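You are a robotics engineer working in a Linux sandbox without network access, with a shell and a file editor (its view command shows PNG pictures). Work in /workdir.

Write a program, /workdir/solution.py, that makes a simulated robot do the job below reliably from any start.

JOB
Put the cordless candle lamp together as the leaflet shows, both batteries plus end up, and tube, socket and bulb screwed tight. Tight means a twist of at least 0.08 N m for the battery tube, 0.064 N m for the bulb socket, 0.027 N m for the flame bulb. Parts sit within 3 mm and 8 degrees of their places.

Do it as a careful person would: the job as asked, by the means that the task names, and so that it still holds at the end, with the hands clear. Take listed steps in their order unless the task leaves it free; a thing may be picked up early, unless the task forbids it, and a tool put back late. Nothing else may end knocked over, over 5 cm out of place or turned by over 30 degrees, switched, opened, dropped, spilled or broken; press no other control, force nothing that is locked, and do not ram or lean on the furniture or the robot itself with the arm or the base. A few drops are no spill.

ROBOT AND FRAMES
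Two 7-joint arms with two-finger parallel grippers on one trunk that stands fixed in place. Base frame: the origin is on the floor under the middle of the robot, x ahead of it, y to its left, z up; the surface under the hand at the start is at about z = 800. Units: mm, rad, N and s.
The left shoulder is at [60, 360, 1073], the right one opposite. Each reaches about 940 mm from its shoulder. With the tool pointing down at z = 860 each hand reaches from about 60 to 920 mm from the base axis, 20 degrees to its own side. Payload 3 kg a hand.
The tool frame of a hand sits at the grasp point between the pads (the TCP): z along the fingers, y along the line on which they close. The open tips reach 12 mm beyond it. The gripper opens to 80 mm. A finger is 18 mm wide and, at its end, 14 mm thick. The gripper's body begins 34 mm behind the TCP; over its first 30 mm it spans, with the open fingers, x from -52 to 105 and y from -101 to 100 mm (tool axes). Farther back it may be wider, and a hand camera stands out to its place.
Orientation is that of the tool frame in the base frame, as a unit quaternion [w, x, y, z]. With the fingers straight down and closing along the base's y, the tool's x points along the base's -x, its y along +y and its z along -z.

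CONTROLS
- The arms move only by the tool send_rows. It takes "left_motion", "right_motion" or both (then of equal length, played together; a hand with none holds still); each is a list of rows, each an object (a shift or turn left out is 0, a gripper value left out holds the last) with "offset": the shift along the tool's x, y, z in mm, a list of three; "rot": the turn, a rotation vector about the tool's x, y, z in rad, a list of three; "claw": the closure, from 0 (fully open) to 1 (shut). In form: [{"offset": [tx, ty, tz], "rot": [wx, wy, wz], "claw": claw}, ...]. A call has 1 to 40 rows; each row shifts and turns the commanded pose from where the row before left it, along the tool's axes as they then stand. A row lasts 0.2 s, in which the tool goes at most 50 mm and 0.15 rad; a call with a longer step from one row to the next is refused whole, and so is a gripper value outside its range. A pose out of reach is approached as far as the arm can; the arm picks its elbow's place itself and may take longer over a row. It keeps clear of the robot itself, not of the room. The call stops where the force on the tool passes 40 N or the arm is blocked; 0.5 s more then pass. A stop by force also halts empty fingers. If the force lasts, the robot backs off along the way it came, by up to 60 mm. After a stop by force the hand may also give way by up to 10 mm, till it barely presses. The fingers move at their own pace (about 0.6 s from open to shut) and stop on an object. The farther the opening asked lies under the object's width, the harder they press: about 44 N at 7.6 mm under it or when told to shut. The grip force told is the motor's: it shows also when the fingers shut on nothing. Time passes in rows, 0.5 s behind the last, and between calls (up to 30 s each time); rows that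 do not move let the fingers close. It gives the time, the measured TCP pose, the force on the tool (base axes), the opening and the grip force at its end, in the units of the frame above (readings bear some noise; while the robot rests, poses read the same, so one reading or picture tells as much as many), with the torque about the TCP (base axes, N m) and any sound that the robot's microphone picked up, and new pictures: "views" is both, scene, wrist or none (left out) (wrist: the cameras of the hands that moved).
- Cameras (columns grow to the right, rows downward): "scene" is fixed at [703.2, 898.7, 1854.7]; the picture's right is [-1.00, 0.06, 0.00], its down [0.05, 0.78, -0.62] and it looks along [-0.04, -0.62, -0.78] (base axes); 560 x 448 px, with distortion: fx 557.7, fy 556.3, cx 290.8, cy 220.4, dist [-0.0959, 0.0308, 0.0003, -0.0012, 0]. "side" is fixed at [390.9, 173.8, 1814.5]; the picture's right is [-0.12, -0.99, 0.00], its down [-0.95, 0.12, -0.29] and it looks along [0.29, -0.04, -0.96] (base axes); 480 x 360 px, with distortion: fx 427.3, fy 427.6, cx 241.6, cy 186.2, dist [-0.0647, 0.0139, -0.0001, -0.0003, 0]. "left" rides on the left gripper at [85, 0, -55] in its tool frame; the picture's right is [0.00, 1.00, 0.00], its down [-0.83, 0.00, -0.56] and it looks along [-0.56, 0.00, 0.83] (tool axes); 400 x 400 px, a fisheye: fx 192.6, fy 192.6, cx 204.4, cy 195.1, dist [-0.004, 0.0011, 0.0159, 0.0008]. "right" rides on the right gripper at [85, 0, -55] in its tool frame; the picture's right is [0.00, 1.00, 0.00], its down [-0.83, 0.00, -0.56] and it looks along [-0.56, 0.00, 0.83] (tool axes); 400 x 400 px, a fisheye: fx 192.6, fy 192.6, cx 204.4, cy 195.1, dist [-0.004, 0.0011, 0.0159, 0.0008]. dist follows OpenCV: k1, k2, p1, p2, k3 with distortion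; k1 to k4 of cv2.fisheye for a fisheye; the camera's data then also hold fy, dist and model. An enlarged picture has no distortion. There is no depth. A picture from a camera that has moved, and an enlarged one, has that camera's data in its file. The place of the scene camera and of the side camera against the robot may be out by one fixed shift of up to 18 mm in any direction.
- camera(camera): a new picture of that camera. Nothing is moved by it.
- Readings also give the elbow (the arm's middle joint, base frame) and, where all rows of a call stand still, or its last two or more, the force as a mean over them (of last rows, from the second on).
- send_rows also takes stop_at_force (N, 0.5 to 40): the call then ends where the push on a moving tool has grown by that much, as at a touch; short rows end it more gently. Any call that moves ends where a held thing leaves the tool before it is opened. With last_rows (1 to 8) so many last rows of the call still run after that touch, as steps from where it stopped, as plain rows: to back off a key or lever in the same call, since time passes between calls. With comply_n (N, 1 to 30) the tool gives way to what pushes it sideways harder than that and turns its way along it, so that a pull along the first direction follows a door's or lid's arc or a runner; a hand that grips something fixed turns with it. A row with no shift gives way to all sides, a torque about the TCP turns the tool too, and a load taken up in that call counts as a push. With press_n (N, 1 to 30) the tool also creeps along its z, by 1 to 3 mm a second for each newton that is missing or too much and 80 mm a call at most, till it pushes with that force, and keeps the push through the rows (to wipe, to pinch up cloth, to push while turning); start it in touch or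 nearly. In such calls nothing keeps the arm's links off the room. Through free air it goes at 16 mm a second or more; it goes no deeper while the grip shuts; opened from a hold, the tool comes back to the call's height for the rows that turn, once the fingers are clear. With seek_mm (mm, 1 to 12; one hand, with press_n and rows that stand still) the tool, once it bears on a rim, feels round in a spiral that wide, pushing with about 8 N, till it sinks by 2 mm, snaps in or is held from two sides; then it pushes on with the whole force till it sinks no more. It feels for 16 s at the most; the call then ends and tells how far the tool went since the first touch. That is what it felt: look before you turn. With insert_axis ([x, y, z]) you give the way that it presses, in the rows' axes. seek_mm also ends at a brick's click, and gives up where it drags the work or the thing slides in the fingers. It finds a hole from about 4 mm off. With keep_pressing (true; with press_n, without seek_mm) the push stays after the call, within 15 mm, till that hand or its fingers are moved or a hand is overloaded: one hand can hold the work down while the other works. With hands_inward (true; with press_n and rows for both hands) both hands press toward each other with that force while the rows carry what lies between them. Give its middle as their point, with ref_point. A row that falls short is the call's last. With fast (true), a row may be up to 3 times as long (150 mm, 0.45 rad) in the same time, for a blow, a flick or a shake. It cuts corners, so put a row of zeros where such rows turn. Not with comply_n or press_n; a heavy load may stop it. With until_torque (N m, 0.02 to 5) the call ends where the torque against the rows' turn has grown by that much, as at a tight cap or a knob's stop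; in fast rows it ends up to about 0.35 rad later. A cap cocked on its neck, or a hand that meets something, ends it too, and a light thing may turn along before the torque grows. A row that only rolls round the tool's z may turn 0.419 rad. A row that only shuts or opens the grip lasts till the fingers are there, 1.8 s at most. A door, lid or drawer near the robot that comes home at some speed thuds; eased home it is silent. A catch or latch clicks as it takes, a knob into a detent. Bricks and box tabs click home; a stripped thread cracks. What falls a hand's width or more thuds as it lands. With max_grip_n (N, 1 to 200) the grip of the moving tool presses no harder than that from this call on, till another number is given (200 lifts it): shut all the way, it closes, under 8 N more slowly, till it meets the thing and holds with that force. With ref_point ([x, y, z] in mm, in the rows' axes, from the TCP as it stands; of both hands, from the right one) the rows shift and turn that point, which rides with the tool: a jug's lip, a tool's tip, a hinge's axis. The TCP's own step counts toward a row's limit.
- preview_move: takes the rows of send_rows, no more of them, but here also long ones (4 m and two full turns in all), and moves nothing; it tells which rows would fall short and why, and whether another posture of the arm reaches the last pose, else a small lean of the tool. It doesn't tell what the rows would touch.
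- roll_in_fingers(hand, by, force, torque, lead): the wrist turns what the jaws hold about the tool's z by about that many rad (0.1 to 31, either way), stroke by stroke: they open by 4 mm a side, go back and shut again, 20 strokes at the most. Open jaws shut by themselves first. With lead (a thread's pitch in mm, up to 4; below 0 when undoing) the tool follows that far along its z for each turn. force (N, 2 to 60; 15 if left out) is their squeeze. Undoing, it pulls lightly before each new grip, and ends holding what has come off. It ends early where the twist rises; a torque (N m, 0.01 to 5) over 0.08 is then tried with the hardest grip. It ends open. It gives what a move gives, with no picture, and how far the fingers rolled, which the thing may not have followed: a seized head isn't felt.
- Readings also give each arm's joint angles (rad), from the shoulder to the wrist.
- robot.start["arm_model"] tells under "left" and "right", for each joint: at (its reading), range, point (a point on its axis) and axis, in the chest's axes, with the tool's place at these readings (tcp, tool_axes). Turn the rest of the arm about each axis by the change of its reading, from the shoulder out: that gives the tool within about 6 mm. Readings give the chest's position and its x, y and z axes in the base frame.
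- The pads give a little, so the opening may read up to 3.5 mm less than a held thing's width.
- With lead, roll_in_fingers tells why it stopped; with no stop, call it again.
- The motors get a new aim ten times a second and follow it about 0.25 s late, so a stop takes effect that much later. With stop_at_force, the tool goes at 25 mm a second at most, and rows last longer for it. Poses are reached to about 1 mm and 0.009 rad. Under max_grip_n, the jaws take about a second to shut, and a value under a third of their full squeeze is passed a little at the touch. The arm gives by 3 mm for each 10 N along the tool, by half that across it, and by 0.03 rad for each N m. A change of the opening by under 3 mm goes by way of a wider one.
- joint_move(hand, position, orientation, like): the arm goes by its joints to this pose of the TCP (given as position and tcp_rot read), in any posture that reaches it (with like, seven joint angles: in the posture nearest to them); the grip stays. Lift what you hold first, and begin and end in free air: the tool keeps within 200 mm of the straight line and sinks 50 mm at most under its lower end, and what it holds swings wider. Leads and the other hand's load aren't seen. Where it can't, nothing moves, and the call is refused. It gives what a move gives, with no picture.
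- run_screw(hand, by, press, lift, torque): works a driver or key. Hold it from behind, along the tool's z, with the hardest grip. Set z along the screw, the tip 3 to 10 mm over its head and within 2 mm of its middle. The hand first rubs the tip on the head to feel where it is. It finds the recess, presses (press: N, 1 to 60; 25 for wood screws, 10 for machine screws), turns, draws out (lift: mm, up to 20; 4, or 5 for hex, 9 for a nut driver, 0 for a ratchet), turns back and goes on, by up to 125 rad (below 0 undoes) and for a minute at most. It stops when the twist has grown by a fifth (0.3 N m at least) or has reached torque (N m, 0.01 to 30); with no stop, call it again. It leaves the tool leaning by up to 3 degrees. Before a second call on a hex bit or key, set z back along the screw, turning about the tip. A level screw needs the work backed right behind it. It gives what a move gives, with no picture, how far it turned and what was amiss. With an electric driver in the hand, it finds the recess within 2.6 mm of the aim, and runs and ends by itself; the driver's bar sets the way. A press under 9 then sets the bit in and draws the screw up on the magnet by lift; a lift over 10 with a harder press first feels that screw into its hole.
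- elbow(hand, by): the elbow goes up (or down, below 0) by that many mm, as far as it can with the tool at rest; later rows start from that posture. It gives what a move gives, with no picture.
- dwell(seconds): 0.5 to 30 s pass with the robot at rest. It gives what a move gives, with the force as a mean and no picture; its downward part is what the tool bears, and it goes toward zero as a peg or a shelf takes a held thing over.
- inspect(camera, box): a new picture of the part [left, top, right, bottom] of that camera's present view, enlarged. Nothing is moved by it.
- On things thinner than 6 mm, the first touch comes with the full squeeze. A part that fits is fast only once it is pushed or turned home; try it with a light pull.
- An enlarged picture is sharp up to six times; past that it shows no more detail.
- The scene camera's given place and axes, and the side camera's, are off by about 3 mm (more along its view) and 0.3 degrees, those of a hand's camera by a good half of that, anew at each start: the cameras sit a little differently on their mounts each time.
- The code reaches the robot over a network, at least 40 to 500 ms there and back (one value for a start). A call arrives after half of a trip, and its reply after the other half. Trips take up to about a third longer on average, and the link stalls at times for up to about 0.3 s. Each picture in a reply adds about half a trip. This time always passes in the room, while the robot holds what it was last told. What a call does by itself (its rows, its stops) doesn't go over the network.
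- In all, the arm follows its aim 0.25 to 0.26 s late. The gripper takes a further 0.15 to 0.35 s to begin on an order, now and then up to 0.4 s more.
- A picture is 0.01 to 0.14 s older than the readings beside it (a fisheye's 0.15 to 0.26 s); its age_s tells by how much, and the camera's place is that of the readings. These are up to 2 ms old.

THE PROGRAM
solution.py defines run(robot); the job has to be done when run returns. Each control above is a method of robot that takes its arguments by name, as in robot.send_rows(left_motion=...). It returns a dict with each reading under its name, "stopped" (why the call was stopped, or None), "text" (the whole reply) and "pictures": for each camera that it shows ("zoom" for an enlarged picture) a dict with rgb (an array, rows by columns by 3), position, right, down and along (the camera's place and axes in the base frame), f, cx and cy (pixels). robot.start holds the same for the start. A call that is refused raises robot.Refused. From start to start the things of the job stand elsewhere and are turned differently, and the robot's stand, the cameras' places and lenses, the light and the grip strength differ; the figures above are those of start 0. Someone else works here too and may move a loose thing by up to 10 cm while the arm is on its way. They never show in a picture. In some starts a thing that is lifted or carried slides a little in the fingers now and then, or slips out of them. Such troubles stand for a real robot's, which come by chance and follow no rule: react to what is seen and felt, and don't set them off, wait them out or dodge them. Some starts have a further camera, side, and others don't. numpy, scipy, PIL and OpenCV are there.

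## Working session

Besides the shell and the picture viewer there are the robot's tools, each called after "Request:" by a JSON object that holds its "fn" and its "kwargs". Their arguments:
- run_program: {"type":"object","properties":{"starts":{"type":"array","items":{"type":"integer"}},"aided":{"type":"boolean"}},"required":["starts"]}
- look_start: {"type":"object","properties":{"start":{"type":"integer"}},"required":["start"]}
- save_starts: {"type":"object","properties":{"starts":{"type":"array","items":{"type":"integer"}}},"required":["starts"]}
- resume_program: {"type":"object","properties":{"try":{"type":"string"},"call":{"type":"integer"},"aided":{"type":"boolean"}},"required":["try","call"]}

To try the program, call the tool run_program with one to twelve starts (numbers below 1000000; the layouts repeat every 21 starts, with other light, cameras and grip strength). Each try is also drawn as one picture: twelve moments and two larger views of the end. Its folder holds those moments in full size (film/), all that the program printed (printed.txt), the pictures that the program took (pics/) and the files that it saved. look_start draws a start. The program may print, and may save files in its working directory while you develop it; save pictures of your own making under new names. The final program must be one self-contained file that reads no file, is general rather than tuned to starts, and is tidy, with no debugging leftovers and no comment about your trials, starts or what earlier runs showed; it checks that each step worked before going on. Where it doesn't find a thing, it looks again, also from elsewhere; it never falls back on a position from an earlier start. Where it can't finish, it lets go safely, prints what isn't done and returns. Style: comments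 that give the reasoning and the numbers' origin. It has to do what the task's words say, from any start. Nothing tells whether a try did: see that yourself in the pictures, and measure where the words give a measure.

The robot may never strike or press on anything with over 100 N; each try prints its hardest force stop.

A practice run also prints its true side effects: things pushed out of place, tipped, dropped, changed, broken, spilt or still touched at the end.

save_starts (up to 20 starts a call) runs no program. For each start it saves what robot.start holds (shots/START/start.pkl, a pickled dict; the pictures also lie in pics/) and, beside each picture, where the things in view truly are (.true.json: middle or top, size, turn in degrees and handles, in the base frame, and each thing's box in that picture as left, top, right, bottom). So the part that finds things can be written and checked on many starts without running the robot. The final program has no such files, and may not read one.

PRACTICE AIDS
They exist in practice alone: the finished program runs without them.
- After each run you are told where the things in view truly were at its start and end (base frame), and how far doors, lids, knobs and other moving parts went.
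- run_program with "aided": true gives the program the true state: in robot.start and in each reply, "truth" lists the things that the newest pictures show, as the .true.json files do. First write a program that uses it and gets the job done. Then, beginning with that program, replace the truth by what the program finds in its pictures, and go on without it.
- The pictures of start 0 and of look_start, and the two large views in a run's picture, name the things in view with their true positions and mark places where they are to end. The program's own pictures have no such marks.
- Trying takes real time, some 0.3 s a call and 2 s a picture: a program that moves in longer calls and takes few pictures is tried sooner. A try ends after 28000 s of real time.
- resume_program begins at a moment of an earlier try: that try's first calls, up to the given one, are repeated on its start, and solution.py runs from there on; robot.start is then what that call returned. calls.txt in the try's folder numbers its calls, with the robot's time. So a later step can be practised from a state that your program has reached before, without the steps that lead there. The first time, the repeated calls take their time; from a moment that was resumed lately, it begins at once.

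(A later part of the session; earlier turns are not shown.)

Request:
{"fn": "run_program", "kwargs": {"starts": [21,22,23,24,25,26,27,28,29,30,31,32], "aided": true}}

```text
start 21: the program ran to its end; ended at 23 s after 19 calls; force stops 0; side effects: none; picture: runs/013_start21/film.png
truly, at the start (base frame, mm): weighted lamp foot middle [712.0, 8.0, 820.0], turned -61.0 degrees; battery middle [801.0, -183.0, 825.0], turned -78.0 degrees; battery middle [627.0, 112.0, 825.0], turned 124.0 degrees; candle sleeve middle [652.0, -123.0, 848.0], turned -138.0 degrees; holly ring middle [730.0, 353.0, 808.0], turned 167.0 degrees; battery tube middle [871.0, -23.0, 860.0], turned 111.0 degrees; bulb socket middle [633.0, 164.0, 811.0], turned 15.0 degrees; flame bulb middle [844.0, -326.0, 829.0], turned 154.0 degrees; leaflet middle [889.0, 270.0, 933.0], turned -90.0 degrees
truly, at the end (base frame, mm): weighted lamp foot middle [712.0, 8.0, 820.0], turned -61.0 degrees; battery middle [801.0, -183.0, 825.0], turned -78.0 degrees; battery middle [627.0, 112.0, 825.0], turned 124.0 degrees; candle sleeve middle [652.0, -123.0, 848.0], turned -138.0 degrees; holly ring middle [730.0, 353.0, 808.0], turned 167.0 degrees; battery tube middle [871.0, -23.0, 860.0], turned 111.0 degrees; bulb socket middle [633.0, 164.0, 811.0], turned 15.0 degrees; flame bulb middle [844.0, -326.0, 829.0], turned 154.0 degrees; leaflet middle [889.0, 270.0, 933.0], turned -90.0 degrees; drilled parts block middle [730.0, -250.0, 810.0], turned -90.0 degrees
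[go [ 500  380 1130]] t=1.2 p=[ 499.4  379.4 1130.1] rv=[0.0, 0.0, 0.0] F=[-0.8  0.6  0.4] T=[0.03, 0.0, 0.0] w=80.2 g=0.0 []
[ [ 640 -290 1130]] t=3.9 p=[ 640.1 -287.1 1129.7] rv=[0.0, -0.168, -0.002] F=[-0.4  0.9 -0.7] T=[-0.02, -0.02, 0.0] w=80.1 g=0.1 []
[ [ 640  -60 1130]] t=8.8 p=[ 638.1  -58.4 1127.8] rv=[0.0, -0.172, 0.0] F=[ 0.4 -0.2 -0.3] T=[0.0, 0.03, 0.0] w=80.1 g=0.1 []
[grip 0] t=12.0 p=[ 638.1  -58.6 1127.8] rv=[0.002, -0.172, 0.0] F=[0.7 0.9 0.2] T=[0.02, 0.03, 0.01] w=0.0 g=13.6 []
[go [ 560 -300 1130]] t=15.0 p=[ 558.8 -300.1 1128.2] rv=[0.004, 0.002, 0.002] F=[ 0.8 -0.3  0.6] T=[0.0, 0.02, 0.04] w=79.9 g=0.1 []
[ [ 640  170 1130]] t=17.3 p=[ 637.6  169.8 1129.6] rv=[0.0, -0.164, 0.002] F=[-0.2  0.1 -0.6] T=[0.0, 0.01, 0.0] w=80.2 g=0.0 []
[grip 0] t=21.9 p=[ 637.9  170.5 1130.2] rv=[0.0, -0.164, 0.002] F=[0.8 1.  0.6] T=[0.02, 0.0, -0.02] w=0.0 g=17.3 []

start 22: the program ran to its end; ended at 19 s after 19 calls; force stops 0; side effects: none; picture: runs/013_start22/film.png
truly, at the start (base frame, mm): weighted lamp foot middle [852.0, -233.0, 820.0], turned -132.0 degrees; battery middle [687.0, 151.0, 825.0], turned 176.0 degrees; battery middle [735.0, -37.0, 825.0], turned -37.0 degrees; candle sleeve middle [911.0, -36.0, 848.0], turned -117.0 degrees; holly ring middle [662.0, 295.0, 808.0], turned -124.0 degrees; battery tube middle [820.0, -112.0, 860.0], turned 96.0 degrees; bulb socket middle [656.0, 21.0, 811.0], turned -112.0 degrees; flame bulb middle [774.0, -20.0, 829.0], turned -28.0 degrees; drilled parts block middle [680.0, -250.0, 810.0], turned -90.0 degrees; leaflet middle [839.0, 270.0, 933.0], turned -90.0 degrees
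truly, at the end (base frame, mm): weighted lamp foot middle [852.0, -233.0, 820.0], turned -132.0 degrees; battery middle [687.0, 151.0, 825.0], turned 176.0 degrees; battery middle [735.0, -37.0, 825.0], turned -37.0 degrees; candle sleeve middle [911.0, -36.0, 848.0], turned -117.0 degrees; holly ring middle [662.0, 295.0, 808.0], turned -124.0 degrees; battery tube middle [820.0, -112.0, 860.0], turned 96.0 degrees; bulb socket middle [656.0, 21.0, 811.0], turned -112.0 degrees; flame bulb middle [774.0, -20.0, 829.0], turned -28.0 degrees; leaflet middle [839.0, 270.0, 933.0], turned -90.0 degrees; drilled parts block middle [680.0, -250.0, 810.0], turned -90.0 degrees
[go [ 500  380 1130]] t=1.9 p=[ 500.2  381.7 1131.7] rv=[0.0, 0.0, -0.002] F=[ 0.4 -0.8  0.1] T=[0.02, 0.01, 0.04] w=79.9 g=0.0 []
[ [ 640 -290 1130]] t=3.6 p=[ 641.6 -291.8 1131.3] rv=[0.0, -0.17, 0.002] F=[ 0.4  0.1 -0.3] T=[-0.01, 0.0, -0.02] w=80.1 g=0.1 []
[ [ 640  -60 1130]] t=7.2 p=[ 646.7  -60.8 1129.9] rv=[0.0, -0.17, 0.004] F=[ 0.  -0.1 -0.6] T=[0.02, -0.01, -0.04] w=80.1 g=0.0 []
[grip 0] t=9.6 p=[ 646.7  -61.1 1129.9] rv=[0.0, -0.17, 0.004] F=[-0.7 -0.4  0.5] T=[-0.02, 0.0, 0.02] w=0.0 g=19.6 []
[go [ 560 -300 1130]] t=12.3 p=[ 559.1 -300.7 1131.3] rv=[0.002, 0.0, 0.004] F=[ 0.7 -0.3 -0.1] T=[0.0, 0.0, 0.0] w=80.2 g=0.0 []
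[ [ 640  170 1130]] t=14.7 p=[ 641.8  172.4 1126.3] rv=[0.0, -0.166, 0.006] F=[-0.3  0.   0.1] T=[-0.01, 0.0, 0.02] w=79.9 g=0.1 []
[grip 0] t=18.0 p=[ 641.8  172.6 1126.8] rv=[-0.002, -0.166, 0.006] F=[-1.   0.8  0.3] T=[0.03, 0.02, 0.02] w=0.0 g=19.5 []

start 23: the program ran to its end; ended at 15 s after 19 calls; force stops 0; side effects: none; picture: runs/013_start23/film.png
truly, at the start (base frame, mm): weighted lamp foot middle [726.0, 51.0, 820.0], turned -175.0 degrees; battery middle [662.0, -234.0, 825.0], turned -30.0 degrees; battery middle [820.0, -227.0, 825.0], turned -5.0 degrees; candle sleeve middle [767.0, -52.0, 848.0], turned -21.0 degrees; holly ring middle [723.0, 359.0, 808.0], turned 109.0 degrees; battery tube middle [636.0, 73.0, 860.0], turned -145.0 degrees; bulb socket middle [647.0, 175.0, 811.0], turned 56.0 degrees; flame bulb middle [684.0, -64.0, 829.0], turned 52.0 degrees; drilled parts block middle [730.0, -200.0, 810.0], turned -90.0 degrees
truly, at the end (base frame, mm): weighted lamp foot middle [726.0, 51.0, 820.0], turned -175.0 degrees; battery middle [662.0, -234.0, 825.0], turned -30.0 degrees; battery middle [820.0, -227.0, 825.0], turned -5.0 degrees; candle sleeve middle [767.0, -52.0, 848.0], turned -21.0 degrees; holly ring middle [723.0, 359.0, 808.0], turned 109.0 degrees; battery tube middle [636.0, 73.0, 860.0], turned -145.0 degrees; bulb socket middle [647.0, 175.0, 811.0], turned 56.0 degrees; flame bulb middle [684.0, -64.0, 829.0], turned 52.0 degrees; leaflet middle [889.0, 320.0, 933.0], turned -90.0 degrees; drilled parts block middle [730.0, -200.0, 810.0], turned -90.0 degrees
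[go [ 500  380 1130]] t=1.6 p=[ 497.6  381.5 1133.1] rv=[-0.002, 0.0, -0.002] F=[-0.5 -0.5  0.5] T=[-0.01, 0.0, 0.0] w=80.0 g=0.1 []
[ [ 640 -290 1130]] t=3.4 p=[ 640.6 -290.5 1128.7] rv=[-0.002, -0.172, 0.002] F=[ 0.3 -0.1  0.1] T=[-0.01, 0.01, -0.01] w=79.6 g=0.1 []
[ [ 640  -60 1130]] t=6.2 p=[ 639.3  -60.3 1129.8] rv=[-0.002, -0.172, 0.002] F=[0.2 1.  0. ] T=[0.0, 0.02, -0.02] w=79.6 g=0.1 []
[grip 0] t=8.1 p=[ 639.2  -60.1 1129.9] rv=[-0.002, -0.172, 0.002] F=[ 0.  -0.6 -0.6] T=[-0.01, 0.0, -0.02] w=0.0 g=27.0 []
[go [ 560 -300 1130]] t=10.4 p=[ 561.2 -301.4 1130.8] rv=[0.004, -0.002, 0.002] F=[-0.4 -0.2  0.4] T=[0.02, -0.01, 0.01] w=80.2 g=0.1 []
[ [ 640  170 1130]] t=12.7 p=[ 640.2  170.4 1130.2] rv=[0.0, -0.17, -0.002] F=[ 0.8 -0.4  0.9] T=[-0.03, -0.01, 0.02] w=80.0 g=0.2 []
[grip 0] t=15.2 p=[ 640.1  170.8 1130.2] rv=[0.0, -0.17, -0.002] F=[-0.8  0.3  0.2] T=[-0.02, -0.01, 0.01] w=0.0 g=30.8 []

start 24: the program ran to its end; ended at 17 s after 19 calls; force stops 0; side effects: none; picture: runs/013_start24/film.png
truly, at the start (base frame, mm): weighted lamp foot middle [861.0, -317.0, 820.0], turned 85.0 degrees; battery middle [956.0, -198.0, 825.0], turned 152.0 degrees; battery middle [655.0, 26.0, 825.0], turned 101.0 degrees; candle sleeve middle [766.0, -112.0, 848.0], turned -88.0 degrees; holly ring middle [668.0, -128.0, 808.0], turned 73.0 degrees; battery tube middle [804.0, -187.0, 860.0], turned 105.0 degrees; bulb socket middle [657.0, 171.0, 811.0], turned -147.0 degrees; flame bulb middle [680.0, -34.0, 829.0], turned -93.0 degrees; leaflet middle [837.0, 186.0, 933.0], turned -83.0 degrees; drilled parts block middle [730.0, -300.0, 810.0], turned -90.0 degrees
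truly, at the end (base frame, mm): weighted lamp foot middle [861.0, -317.0, 820.0], turned 85.0 degrees; battery middle [956.0, -198.0, 825.0], turned 152.0 degrees; battery middle [655.0, 26.0, 825.0], turned 101.0 degrees; candle sleeve middle [766.0, -112.0, 848.0], turned -88.0 degrees; holly ring middle [668.0, -128.0, 808.0], turned 73.0 degrees; battery tube middle [804.0, -187.0, 860.0], turned 105.0 degrees; bulb socket middle [657.0, 171.0, 811.0], turned -147.0 degrees; flame bulb middle [680.0, -34.0, 829.0], turned -93.0 degrees; leaflet middle [837.0, 186.0, 933.0], turned -83.0 degrees; drilled parts block middle [730.0, -300.0, 810.0], turned -90.0 degrees
[go [ 500  380 1130]] t=2.2 p=[ 501.1  381.5 1128. ] rv=[0.0, 0.0, 0.0] F=[0.3 0.  0.4] T=[0.0, 0.04, 0.02] w=80.0 g=0.0 []
[ [ 640 -290 1130]] t=3.7 p=[ 639.4 -291.  1129.5] rv=[-0.002, -0.17, -0.002] F=[-0.1 -0.2  0.1] T=[0.0, 0.01, 0.0] w=79.8 g=0.1 []
[ [ 640  -60 1130]] t=6.8 p=[ 638.6  -60.3 1130.1] rv=[-0.002, -0.172, -0.002] F=[ 0.1  0.2 -0.3] T=[0.02, 0.02, 0.04] w=79.8 g=0.1 []
[grip 0] t=8.8 p=[ 638.5  -60.7 1130.1] rv=[-0.002, -0.172, -0.002] F=[-0.1  1.2  0.1] T=[-0.01, -0.01, -0.03] w=0.0 g=17.4 []
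[go [ 560 -300 1130]] t=11.1 p=[ 557.5 -301.  1131.6] rv=[0.002, -0.002, 0.004] F=[ 1.   0.1 -0.2] T=[0.0, 0.03, -0.03] w=80.2 g=0.1 []
[ [ 640  170 1130]] t=13.3 p=[ 640.1  169.7 1129.1] rv=[-0.002, -0.168, 0.002] F=[-0.8  0.3 -0.4] T=[0.0, -0.01, -0.01] w=80.0 g=0.1 []
[grip 0] t=16.3 p=[ 640.   169.8 1129. ] rv=[-0.002, -0.168, 0.004] F=[0.3 0.3 1. ] T=[-0.03, -0.01, 0.03] w=0.0 g=17.5 []

start 25: the program ran to its end; ended at 17 s after 19 calls; force stops 0; side effects: none; picture: runs/013_start25/film.png
truly, at the start (base frame, mm): weighted lamp foot middle [607.0, -9.0, 820.0], turned 171.0 degrees; battery middle [693.0, -164.0, 825.0], turned -8.0 degrees; battery middle [568.0, -209.0, 825.0], turned -63.0 degrees; candle sleeve middle [645.0, -126.0, 848.0], turned 120.0 degrees; holly ring middle [725.0, -42.0, 808.0], turned -116.0 degrees; battery tube middle [851.0, -250.0, 860.0], turned 152.0 degrees; bulb socket middle [644.0, 299.0, 811.0], turned -10.0 degrees; flame bulb middle [838.0, -164.0, 829.0], turned -108.0 degrees; leaflet middle [811.0, 247.0, 933.0], turned -90.0 degrees; drilled parts block middle [680.0, -300.0, 810.0], turned -90.0 degrees
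truly, at the end (base frame, mm): weighted lamp foot middle [607.0, -9.0, 820.0], turned 171.0 degrees; battery middle [693.0, -164.0, 825.0], turned -8.0 degrees; battery middle [568.0, -209.0, 825.0], turned -63.0 degrees; candle sleeve middle [645.0, -126.0, 848.0], turned 120.0 degrees; holly ring middle [725.0, -42.0, 808.0], turned -116.0 degrees; battery tube middle [851.0, -250.0, 860.0], turned 152.0 degrees; bulb socket middle [644.0, 299.0, 811.0], turned -10.0 degrees; flame bulb middle [838.0, -164.0, 829.0], turned -108.0 degrees; leaflet middle [811.0, 247.0, 933.0], turned -90.0 degrees; drilled parts block middle [680.0, -300.0, 810.0], turned -90.0 degrees
[go [ 500  380 1130]] t=1.8 p=[ 499.6  379.9 1128.8] rv=[0.0, 0.0, 0.0] F=[-0.3 -0.5 -1.1] T=[0.02, -0.02, 0.02] w=80.2 g=0.1 []
[ [ 640 -290 1130]] t=3.5 p=[ 640.2 -289.8 1130.2] rv=[0.0, -0.172, -0.002] F=[ 0.1 -0.6 -0.4] T=[0.03, 0.0, -0.01] w=79.9 g=0.0 []
[ [ 640  -60 1130]] t=6.7 p=[ 640.6  -59.1 1129.7] rv=[-0.002, -0.172, -0.002] F=[-0.5 -0.4 -0.7] T=[-0.01, 0.04, 0.0] w=79.9 g=0.0 []
[grip 0] t=8.8 p=[ 640.5  -58.9 1129.9] rv=[0.0, -0.172, -0.002] F=[-0.6  0.3 -0.4] T=[0.01, -0.04, 0.02] w=0.0 g=24.7 []
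[go [ 560 -300 1130]] t=11.2 p=[ 559.  -299.6 1130.1] rv=[0.0, -0.002, 0.002] F=[-0.8 -0.2  0.5] T=[0.01, -0.02, 0.03] w=79.6 g=0.0 []
[ [ 640  170 1130]] t=13.4 p=[ 639.6  168.7 1129.1] rv=[-0.002, -0.17, 0.004] F=[ 0.7 -0.7 -0.4] T=[-0.01, -0.04, 0.01] w=80.2 g=0.1 []
[grip 0] t=16.3 p=[ 639.6  168.8 1129.1] rv=[-0.002, -0.17, 0.004] F=[ 0.8  0.6 -0.3] T=[-0.03, -0.02, 0.01] w=0.1 g=24.5 []

start 26: the program ran to its end; ended at 21 s after 19 calls; force stops 0; side effects: none; picture: runs/013_start26/film.png
truly, at the start (base frame, mm): weighted lamp foot middle [694.0, -80.0, 820.0], turned 140.0 degrees; battery middle [606.0, -380.0, 825.0], turned 35.0 degrees; battery middle [757.0, -235.0, 825.0], turned 28.0 degrees; candle sleeve middle [598.0, -8.0, 848.0], turned -86.0 degrees; holly ring middle [582.0, -133.0, 808.0], turned -93.0 degrees; battery tube middle [578.0, 98.0, 860.0], turned -167.0 degrees; bulb socket middle [641.0, 187.0, 811.0], turned 104.0 degrees; flame bulb middle [596.0, -207.0, 829.0], turned 53.0 degrees; leaflet middle [787.0, 229.0, 933.0], turned -88.0 degrees; drilled parts block middle [680.0, -300.0, 810.0], turned -90.0 degrees
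truly, at the end (base frame, mm): weighted lamp foot middle [694.0, -80.0, 820.0], turned 140.0 degrees; battery middle [606.0, -380.0, 825.0], turned 35.0 degrees; battery middle [757.0, -235.0, 825.0], turned 28.0 degrees; candle sleeve middle [598.0, -8.0, 848.0], turned -86.0 degrees; holly ring middle [582.0, -133.0, 808.0], turned -93.0 degrees; battery tube middle [578.0, 98.0, 860.0], turned -167.0 degrees; bulb socket middle [641.0, 187.0, 811.0], turned 104.0 degrees; flame bulb middle [596.0, -207.0, 829.0], turned 53.0 degrees; leaflet middle [787.0, 229.0, 933.0], turned -88.0 degrees; drilled parts block middle [680.0, -300.0, 810.0], turned -90.0 degrees
[go [ 500  380 1130]] t=1.9 p=[ 498.6  380.1 1129.1] rv=[-0.002, -0.002, 0.0] F=[-0.6 -0.3 -0.5] T=[-0.02, -0.01, 0.03] w=80.0 g=0.0 []
[ [ 640 -290 1130]] t=3.8 p=[ 641.  -289.5 1129.7] rv=[-0.004, -0.168, 0.002] F=[-0.5  0.7 -0.7] T=[0.02, -0.04, -0.02] w=80.0 g=0.0 []
[ [ 640  -60 1130]] t=8.2 p=[ 639.6  -59.4 1130. ] rv=[-0.004, -0.168, 0.002] F=[ 0.4 -0.1  0.3] T=[0.01, 0.02, 0.0] w=80.0 g=0.0 []
[grip 0] t=11.3 p=[ 639.7  -59.7 1130. ] rv=[-0.004, -0.17, 0.002] F=[ 0.1 -0.2 -1. ] T=[-0.01, 0.0, 0.0] w=0.0 g=16.1 []
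[go [ 560 -300 1130]] t=14.2 p=[ 560.1 -299.7 1129.1] rv=[-0.002, 0.0, 0.006] F=[ 0.4  0.3 -0.5] T=[-0.02, -0.02, 0.0] w=79.9 g=0.0 []
[ [ 640  170 1130]] t=16.4 p=[ 639.1  169.9 1129.7] rv=[-0.002, -0.17, 0.004] F=[-0.2  0.3 -0.6] T=[0.02, 0.0, 0.01] w=80.0 g=0.0 []
[grip 0] t=20.6 p=[ 639.   169.8 1129.7] rv=[-0.002, -0.17, -0.002] F=[-0.4  0.6 -0.1] T=[0.01, -0.01, 0.0] w=0.0 g=16.5 []

start 27: the program ran to its end; ended at 17 s after 19 calls; force stops 0; side effects: none; picture: runs/013_start27/film.png
truly, at the start (base frame, mm): weighted lamp foot middle [735.0, -35.0, 820.0], turned -103.0 degrees; battery middle [704.0, -122.0, 825.0], turned 40.0 degrees; battery middle [589.0, -131.0, 825.0], turned 53.0 degrees; candle sleeve middle [898.0, -271.0, 848.0], turned 92.0 degrees; holly ring middle [614.0, 38.0, 808.0], turned -36.0 degrees; battery tube middle [772.0, -159.0, 860.0], turned 86.0 degrees; bulb socket middle [597.0, 273.0, 811.0], turned 169.0 degrees; flame bulb middle [620.0, -319.0, 829.0], turned 162.0 degrees; drilled parts block middle [680.0, -250.0, 810.0], turned -90.0 degrees; leaflet middle [823.0, 269.0, 933.0], turned -93.0 degrees
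truly, at the end (base frame, mm): weighted lamp foot middle [735.0, -35.0, 820.0], turned -103.0 degrees; battery middle [704.0, -122.0, 825.0], turned 40.0 degrees; battery middle [589.0, -131.0, 825.0], turned 53.0 degrees; candle sleeve middle [898.0, -271.0, 848.0], turned 92.0 degrees; holly ring middle [614.0, 38.0, 808.0], turned -36.0 degrees; battery tube middle [772.0, -159.0, 860.0], turned 86.0 degrees; bulb socket middle [597.0, 273.0, 811.0], turned 169.0 degrees; flame bulb middle [620.0, -319.0, 829.0], turned 162.0 degrees; leaflet middle [823.0, 269.0, 933.0], turned -93.0 degrees; drilled parts block middle [680.0, -250.0, 810.0], turned -90.0 degrees
[go [ 500  380 1130]] t=1.8 p=[ 501.9  381.4 1128.8] rv=[0.0, 0.0, 0.0] F=[ 0.5 -0.5  0.3] T=[0.0, -0.02, 0.01] w=79.9 g=0.1 []
[ [ 640 -290 1130]] t=3.3 p=[ 639.9 -290.3 1131. ] rv=[0.0, -0.17, 0.004] F=[ 1.  -0.7  0.6] T=[-0.01, -0.03, 0.02] w=79.9 g=0.2 []
[ [ 640  -60 1130]] t=6.6 p=[ 640.3  -58.3 1130.3] rv=[0.0, -0.17, 0.004] F=[ 0.1 -0.2 -0.3] T=[0.03, -0.01, 0.01] w=79.9 g=0.1 []
[grip 0] t=8.9 p=[ 640.3  -58.4 1130.5] rv=[0.0, -0.17, 0.004] F=[ 0.4 -0.2  0. ] T=[-0.01, 0.01, 0.01] w=0.0 g=29.4 []
[go [ 560 -300 1130]] t=11.2 p=[ 558.6 -297.9 1133.1] rv=[0.0, -0.004, -0.002] F=[0.  0.6 0.6] T=[0.01, 0.02, 0.02] w=79.4 g=0.0 []
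[ [ 640  170 1130]] t=13.5 p=[ 640.5  169.3 1130.5] rv=[0.004, -0.166, 0.002] F=[-0.8 -0.4  0.5] T=[0.01, 0.0, 0.02] w=79.9 g=0.0 []
[grip 0] t=16.2 p=[ 640.4  169.7 1130.3] rv=[-0.004, -0.17, 0.004] F=[-0.2 -0.7 -0.3] T=[-0.04, 0.0, 0.02] w=0.0 g=30.0 []

start 28: the program ran to its end; ended at 16 s after 19 calls; force stops 0; side effects: none; picture: runs/013_start28/film.png
truly, at the start (base frame, mm): weighted lamp foot middle [810.0, -84.0, 820.0], turned 115.0 degrees; battery middle [709.0, -246.0, 825.0], turned -114.0 degrees; battery middle [667.0, -31.0, 825.0], turned -77.0 degrees; candle sleeve middle [907.0, -116.0, 848.0], turned 17.0 degrees; holly ring middle [707.0, 43.0, 808.0], turned 12.0 degrees; battery tube middle [869.0, -213.0, 860.0], turned -43.0 degrees; bulb socket middle [755.0, 113.0, 811.0], turned 96.0 degrees; flame bulb middle [680.0, -285.0, 829.0], turned -154.0 degrees; leaflet middle [920.0, 234.0, 933.0], turned -90.0 degrees; drilled parts block middle [780.0, -300.0, 810.0], turned -90.0 degrees
truly, at the end (base frame, mm): weighted lamp foot middle [810.0, -84.0, 820.0], turned 115.0 degrees; battery middle [709.0, -246.0, 825.0], turned -114.0 degrees; battery middle [667.0, -31.0, 825.0], turned -77.0 degrees; candle sleeve middle [907.0, -116.0, 848.0], turned 17.0 degrees; holly ring middle [707.0, 43.0, 808.0], turned 12.0 degrees; battery tube middle [869.0, -213.0, 860.0], turned -43.0 degrees; bulb socket middle [755.0, 113.0, 811.0], turned 96.0 degrees; flame bulb middle [680.0, -285.0, 829.0], turned -154.0 degrees; leaflet middle [920.0, 234.0, 933.0], turned -90.0 degrees; drilled parts block middle [780.0, -300.0, 810.0], turned -90.0 degrees
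[go [ 500  380 1130]] t=1.8 p=[ 498.1  380.4 1130.4] rv=[0.0, 0.0, 0.0] F=[-1.1  0.3  0.2] T=[-0.01, -0.02, 0.0] w=79.9 g=0.1 []
[ [ 640 -290 1130]] t=3.1 p=[ 641.1 -290.1 1131. ] rv=[0.002, -0.172, 0.0] F=[0.  0.  0.1] T=[-0.01, 0.03, 0.04] w=79.9 g=0.1 []
[ [ 640  -60 1130]] t=6.0 p=[ 641.   -60.1 1130.6] rv=[0.0, -0.172, 0.002] F=[0.6 0.2 0.5] T=[-0.03, 0.01, -0.03] w=79.9 g=0.1 []
[grip 0] t=8.1 p=[ 640.7  -59.9 1130.6] rv=[0.0, -0.172, 0.002] F=[0.7 0.3 1.2] T=[-0.01, -0.04, 0.0] w=0.0 g=31.9 []
[go [ 560 -300 1130]] t=10.5 p=[ 559.6 -299.8 1132.5] rv=[0.004, -0.004, -0.004] F=[0.3 0.3 0. ] T=[0.02, -0.02, 0.07] w=79.8 g=0.0 []
[ [ 640  170 1130]] t=12.8 p=[ 639.4  171.  1130. ] rv=[0.0, -0.166, 0.004] F=[ 0.1 -0.5  0.7] T=[0.0, 0.01, -0.02] w=79.9 g=0.0 []
[grip 0] t=15.3 p=[ 639.4  171.2 1129.9] rv=[0.0, -0.166, 0.004] F=[0.5 1.  0.4] T=[-0.02, -0.02, 0.0] w=0.0 g=30.8 []

start 29: the program ran to its end; ended at 19 s after 19 calls; force stops 0; side effects: none; picture: runs/013_start29/film.png
truly, at the start (base frame, mm): weighted lamp foot middle [666.0, 190.0, 820.0], turned 109.0 degrees; battery middle [640.0, -273.0, 825.0], turned 1.0 degrees; battery middle [832.0, -403.0, 825.0], turned -54.0 degrees; candle sleeve middle [735.0, -130.0, 848.0], turned -22.0 degrees; holly ring middle [633.0, 2.0, 808.0], turned 136.0 degrees; battery tube middle [801.0, -154.0, 860.0], turned 170.0 degrees; bulb socket middle [731.0, -58.0, 811.0], turned 173.0 degrees; flame bulb middle [896.0, -165.0, 829.0], turned -177.0 degrees; drilled parts block middle [730.0, -350.0, 810.0], turned -90.0 degrees; leaflet middle [889.0, 170.0, 933.0], turned -90.0 degrees
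truly, at the end (base frame, mm): weighted lamp foot middle [666.0, 190.0, 820.0], turned 109.0 degrees; battery middle [640.0, -273.0, 825.0], turned 1.0 degrees; battery middle [832.0, -403.0, 825.0], turned -54.0 degrees; candle sleeve middle [735.0, -130.0, 848.0], turned -22.0 degrees; holly ring middle [633.0, 2.0, 808.0], turned 136.0 degrees; battery tube middle [801.0, -154.0, 860.0], turned 170.0 degrees; bulb socket middle [731.0, -58.0, 811.0], turned 173.0 degrees; flame bulb middle [896.0, -165.0, 829.0], turned -177.0 degrees; leaflet middle [889.0, 170.0, 933.0], turned -90.0 degrees; drilled parts block middle [730.0, -350.0, 810.0], turned -90.0 degrees
[go [ 500  380 1130]] t=1.8 p=[ 499.8  378.7 1129.4] rv=[0.0, 0.0, 0.0] F=[0.7 0.  0.4] T=[-0.03, 0.02, -0.02] w=80.0 g=0.1 []
[ [ 640 -290 1130]] t=3.1 p=[ 641.6 -290.9 1131. ] rv=[-0.004, -0.172, 0.0] F=[0.  0.4 0.5] T=[0.01, -0.02, -0.02] w=79.8 g=0.0 []
[ [ 640  -60 1130]] t=7.2 p=[ 638.9  -57.5 1131.6] rv=[-0.004, -0.172, 0.0] F=[ 1.  -0.4 -0.4] T=[0.03, 0.01, 0.03] w=79.8 g=0.0 []
[grip 0] t=10.2 p=[ 638.8  -57.5 1131.5] rv=[-0.004, -0.172, -0.002] F=[-1.1  0.  -0.5] T=[0.0, -0.02, 0.0] w=0.3 g=29.6 []
[go [ 560 -300 1130]] t=12.6 p=[ 560.9 -300.6 1129.9] rv=[0.0, 0.002, 0.004] F=[ 0.7 -0.9  0.4] T=[0.02, 0.04, 0.0] w=79.9 g=0.0 []
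[ [ 640  170 1130]] t=14.9 p=[ 639.4  169.4 1129.4] rv=[0.002, -0.168, -0.004] F=[-0.4 -0.9  0. ] T=[0.02, 0.02, 0.02] w=80.0 g=0.1 []
[grip 0] t=18.2 p=[ 639.5  169.8 1129.7] rv=[0.002, -0.168, -0.004] F=[-0.8  0.7  0.3] T=[-0.01, -0.01, 0.01] w=0.2 g=30.3 []

start 30: the program ran to its end; ended at 16 s after 19 calls; force stops 0; side effects: none; picture: runs/013_start30/film.png
truly, at the start (base frame, mm): weighted lamp foot middle [833.0, -352.0, 820.0], turned -174.0 degrees; battery middle [562.0, -230.0, 825.0], turned 27.0 degrees; battery middle [568.0, -157.0, 825.0], turned -176.0 degrees; candle sleeve middle [585.0, -352.0, 848.0], turned -76.0 degrees; holly ring middle [677.0, -27.0, 808.0], turned -70.0 degrees; battery tube middle [745.0, -129.0, 860.0], turned -25.0 degrees; bulb socket middle [575.0, 118.0, 811.0], turned 106.0 degrees; flame bulb middle [830.0, -233.0, 829.0], turned -112.0 degrees; leaflet middle [829.0, 170.0, 933.0], turned -91.0 degrees; drilled parts block middle [680.0, -350.0, 810.0], turned -90.0 degrees
truly, at the end (base frame, mm): weighted lamp foot middle [833.0, -352.0, 820.0], turned -174.0 degrees; battery middle [562.0, -230.0, 825.0], turned 27.0 degrees; battery middle [568.0, -157.0, 825.0], turned -176.0 degrees; candle sleeve middle [585.0, -352.0, 848.0], turned -76.0 degrees; holly ring middle [677.0, -27.0, 808.0], turned -70.0 degrees; battery tube middle [745.0, -129.0, 860.0], turned -25.0 degrees; bulb socket middle [575.0, 118.0, 811.0], turned 106.0 degrees; flame bulb middle [830.0, -233.0, 829.0], turned -112.0 degrees; leaflet middle [829.0, 170.0, 933.0], turned -91.0 degrees; drilled parts block middle [680.0, -350.0, 810.0], turned -90.0 degrees
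[go [ 500  380 1130]] t=2.0 p=[ 498.3  380.3 1130.8] rv=[-0.002, -0.002, 0.0] F=[-0.6  0.7 -0.6] T=[0.0, 0.01, 0.05] w=80.1 g=0.1 []
[ [ 640 -290 1130]] t=3.7 p=[ 641.2 -292.2 1127.3] rv=[0.004, -0.168, -0.002] F=[-0.6  0.7  0. ] T=[0.01, 0.03, 0.04] w=80.1 g=0.0 []
[ [ 640  -60 1130]] t=6.6 p=[ 639.1  -57.7 1128.1] rv=[0.002, -0.17, -0.002] F=[ 0.6 -0.1 -0.2] T=[0.0, 0.03, 0.0] w=80.1 g=0.0 []
[grip 0] t=8.6 p=[ 638.9  -58.3 1128.1] rv=[0.004, -0.17, -0.002] F=[ 0.3 -0.1 -0.1] T=[0.01, 0.01, 0.01] w=0.0 g=29.9 []
[go [ 560 -300 1130]] t=11.0 p=[ 560.2 -299.5 1130.7] rv=[0.0, -0.004, 0.004] F=[0.6 0.1 0.4] T=[-0.04, 0.02, 0.01] w=80.1 g=0.0 []
[ [ 640  170 1130]] t=13.2 p=[ 638.9  169.6 1129.5] rv=[0.002, -0.17, -0.004] F=[ 0.5 -0.4 -0.4] T=[-0.03, 0.01, 0.02] w=80.1 g=0.1 []
[grip 0] t=15.8 p=[ 638.8  169.9 1129.6] rv=[0.0, -0.17, -0.004] F=[ 0.5 -1.1 -0.4] T=[0.01, 0.0, 0.02] w=0.0 g=30.3 []

start 31: the program ran to its end; ended at 19 s after 19 calls; force stops 0; side effects: none; picture: runs/013_start31/film.png
truly, at the start (base frame, mm): weighted lamp foot middle [713.0, 31.0, 820.0], turned -15.0 degrees; battery middle [631.0, 101.0, 825.0], turned -78.0 degrees; battery middle [857.0, -289.0, 825.0], turned 78.0 degrees; candle sleeve middle [767.0, -93.0, 848.0], turned -59.0 degrees; holly ring middle [650.0, 294.0, 808.0], turned -20.0 degrees; battery tube middle [611.0, -65.0, 860.0], turned 76.0 degrees; bulb socket middle [601.0, 211.0, 811.0], turned 114.0 degrees; flame bulb middle [758.0, -199.0, 829.0], turned -30.0 degrees; drilled parts block middle [680.0, -200.0, 810.0], turned -90.0 degrees; leaflet middle [830.0, 329.0, 933.0], turned -92.0 degrees
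truly, at the end (base frame, mm): weighted lamp foot middle [713.0, 31.0, 820.0], turned -15.0 degrees; battery middle [631.0, 101.0, 825.0], turned -78.0 degrees; battery middle [857.0, -289.0, 825.0], turned 78.0 degrees; candle sleeve middle [767.0, -93.0, 848.0], turned -59.0 degrees; holly ring middle [650.0, 294.0, 808.0], turned -20.0 degrees; battery tube middle [611.0, -65.0, 860.0], turned 76.0 degrees; bulb socket middle [601.0, 211.0, 811.0], turned 114.0 degrees; flame bulb middle [758.0, -199.0, 829.0], turned -30.0 degrees; leaflet middle [830.0, 329.0, 933.0], turned -92.0 degrees; drilled parts block middle [680.0, -200.0, 810.0], turned -90.0 degrees
[go [ 500  380 1130]] t=1.5 p=[ 498.5  381.7 1129.5] rv=[0.0, -0.002, 0.0] F=[-0.1 -1.1 -0.1] T=[-0.01, 0.01, -0.02] w=79.9 g=0.1 []
[ [ 640 -290 1130]] t=3.1 p=[ 639.  -289.7 1130.6] rv=[0.004, -0.168, 0.002] F=[0.8 0.2 0.3] T=[-0.02, 0.01, -0.02] w=80.2 g=0.1 []
[ [ 640  -60 1130]] t=6.9 p=[ 640.7  -61.8 1129.6] rv=[0.002, -0.168, 0.002] F=[-0.7 -0.7 -0.8] T=[-0.02, 0.0, -0.01] w=80.2 g=0.0 []
[grip 0] t=9.8 p=[ 641.4  -62.3 1129.2] rv=[0.004, -0.168, 0.002] F=[0.  0.4 0.6] T=[-0.01, 0.02, 0.0] w=0.0 g=16.4 []
[go [ 560 -300 1130]] t=12.5 p=[ 562.8 -301.6 1128.9] rv=[-0.002, 0.002, 0.0] F=[-0.3 -0.5  1.1] T=[0.0, 0.02, 0.01] w=79.8 g=0.0 []
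[ [ 640  170 1130]] t=14.8 p=[ 638.6  169.1 1130.2] rv=[-0.002, -0.168, 0.002] F=[ 0.3  0.7 -0.5] T=[-0.01, -0.02, -0.01] w=79.9 g=0.1 []
[grip 0] t=18.6 p=[ 638.5  169.4 1130.2] rv=[-0.002, -0.168, 0.002] F=[0.2 0.2 0.8] T=[0.02, -0.01, -0.01] w=0.1 g=17.3 []

start 32: the program ran to its end; ended at 16 s after 19 calls; force stops 0; side effects: none; picture: runs/013_start32/film.png
truly, at the start (base frame, mm): weighted lamp foot middle [696.0, -88.0, 820.0], turned -36.0 degrees; battery middle [824.0, -157.0, 825.0], turned 7.0 degrees; battery middle [583.0, -305.0, 825.0], turned 156.0 degrees; candle sleeve middle [775.0, -271.0, 848.0], turned -120.0 degrees; holly ring middle [599.0, 59.0, 808.0], turned -165.0 degrees; battery tube middle [867.0, -41.0, 860.0], turned 4.0 degrees; bulb socket middle [566.0, -17.0, 811.0], turned 25.0 degrees; flame bulb middle [583.0, -385.0, 829.0], turned -10.0 degrees; drilled parts block middle [680.0, -300.0, 810.0], turned -90.0 degrees; leaflet middle [833.0, 229.0, 933.0], turned -91.0 degrees
truly, at the end (base frame, mm): weighted lamp foot middle [696.0, -88.0, 820.0], turned -36.0 degrees; battery middle [824.0, -157.0, 825.0], turned 7.0 degrees; battery middle [583.0, -305.0, 825.0], turned 156.0 degrees; candle sleeve middle [775.0, -271.0, 848.0], turned -120.0 degrees; holly ring middle [599.0, 59.0, 808.0], turned -165.0 degrees; battery tube middle [867.0, -41.0, 860.0], turned 4.0 degrees; bulb socket middle [566.0, -17.0, 811.0], turned 25.0 degrees; flame bulb middle [583.0, -385.0, 829.0], turned -10.0 degrees; leaflet middle [833.0, 229.0, 933.0], turned -91.0 degrees; drilled parts block middle [680.0, -300.0, 810.0], turned -90.0 degrees
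[go [ 500  380 1130]] t=2.8 p=[ 500.7  379.6 1128. ] rv=[0.0, 0.0, 0.0] F=[-0.7 -0.4 -0.7] T=[-0.05, 0.02, 0.01] w=80.1 g=0.0 []
[ [ 640 -290 1130]] t=4.2 p=[ 639.1 -290.9 1131.7] rv=[-0.002, -0.168, 0.002] F=[ 0.1 -0.2 -0.3] T=[0.02, 0.03, -0.02] w=80.0 g=0.1 []
[ [ 640  -60 1130]] t=7.0 p=[ 639.2  -62.  1130.6] rv=[-0.002, -0.168, 0.002] F=[-0.1 -1.1  0.3] T=[0.02, 0.01, 0.01] w=80.0 g=0.0 []
[grip 0] t=8.7 p=[ 639.2  -62.6 1130.8] rv=[-0.002, -0.168, 0.002] F=[0.2 1.2 0.3] T=[0.0, -0.01, 0.02] w=0.0 g=21.8 []
[go [ 560 -300 1130]] t=10.9 p=[ 562.8 -301.7 1129.2] rv=[0.004, -0.002, 0.006] F=[-0.3  0.2 -0.3] T=[0.03, 0.0, -0.04] w=80.0 g=0.1 []
[ [ 640  170 1130]] t=13.6 p=[ 640.7  170.8 1129.8] rv=[0.0, -0.166, 0.002] F=[ 0.9 -0.3 -1.7] T=[0.02, 0.01, 0.0] w=80.1 g=0.0 []
[grip 0] t=15.8 p=[ 640.7  170.6 1129.9] rv=[0.0, -0.166, 0.002] F=[0.  0.3 0.3] T=[-0.04, -0.01, 0.02] w=0.0 g=22.3 []
```

```bash
cd /workdir; ls runs; ls -la --time-style=full-iso runs/*/data.pkl
```

```text
002_start7
003_start7
004_start5
005_start5
006_start5
007_start5
008_start5
009_start5
010_start5
011_start5
012_start5
013_start21
013_start22
013_start23
013_start24
013_start25
013_start26
013_start27
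013_start28
013_start29
013_start30
013_start31
013_start32
-rw-r--r-- 1 agent agent 7229238 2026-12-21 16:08:01.742539003 +0000 runs/013_start21/data.pkl
-rw-r--r-- 1 agent agent 7230453 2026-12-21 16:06:53.934536666 +0000 runs/013_start22/data.pkl
-rw-r--r-- 1 agent agent 7229238 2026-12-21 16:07:22.126537637 +0000 runs/013_start23/data.pkl
-rw-r--r-- 1 agent agent 7229794 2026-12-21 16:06:47.530536445 +0000 runs/013_start24/data.pkl
-rw-r--r-- 1 agent agent 7231695 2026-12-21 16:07:21.458537614 +0000 runs/013_start25/data.pkl
-rw-r--r-- 1 agent agent 7231695 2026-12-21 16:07:20.682537588 +0000 runs/013_start26/data.pkl
-rw-r--r-- 1 agent agent 7230453 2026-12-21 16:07:58.494538891 +0000 runs/013_start27/data.pkl
-rw-r--r-- 1 agent agent 7229238 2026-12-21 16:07:56.126538809 +0000 runs/013_start28/data.pkl
-rw-r--r-- 1 agent agent 7229794 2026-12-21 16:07:58.674538897 +0000 runs/013_start29/data.pkl
-rw-r--r-- 1 agent agent 7231036 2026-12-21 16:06:50.054536532 +0000 runs/013_start30/data.pkl
-rw-r--r-- 1 agent agent 7230453 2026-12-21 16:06:53.574536653 +0000 runs/013_start31/data.pkl
-rw-r--r-- 1 agent agent 7231695 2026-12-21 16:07:13.318537334 +0000 runs/013_start32/data.pkl
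```

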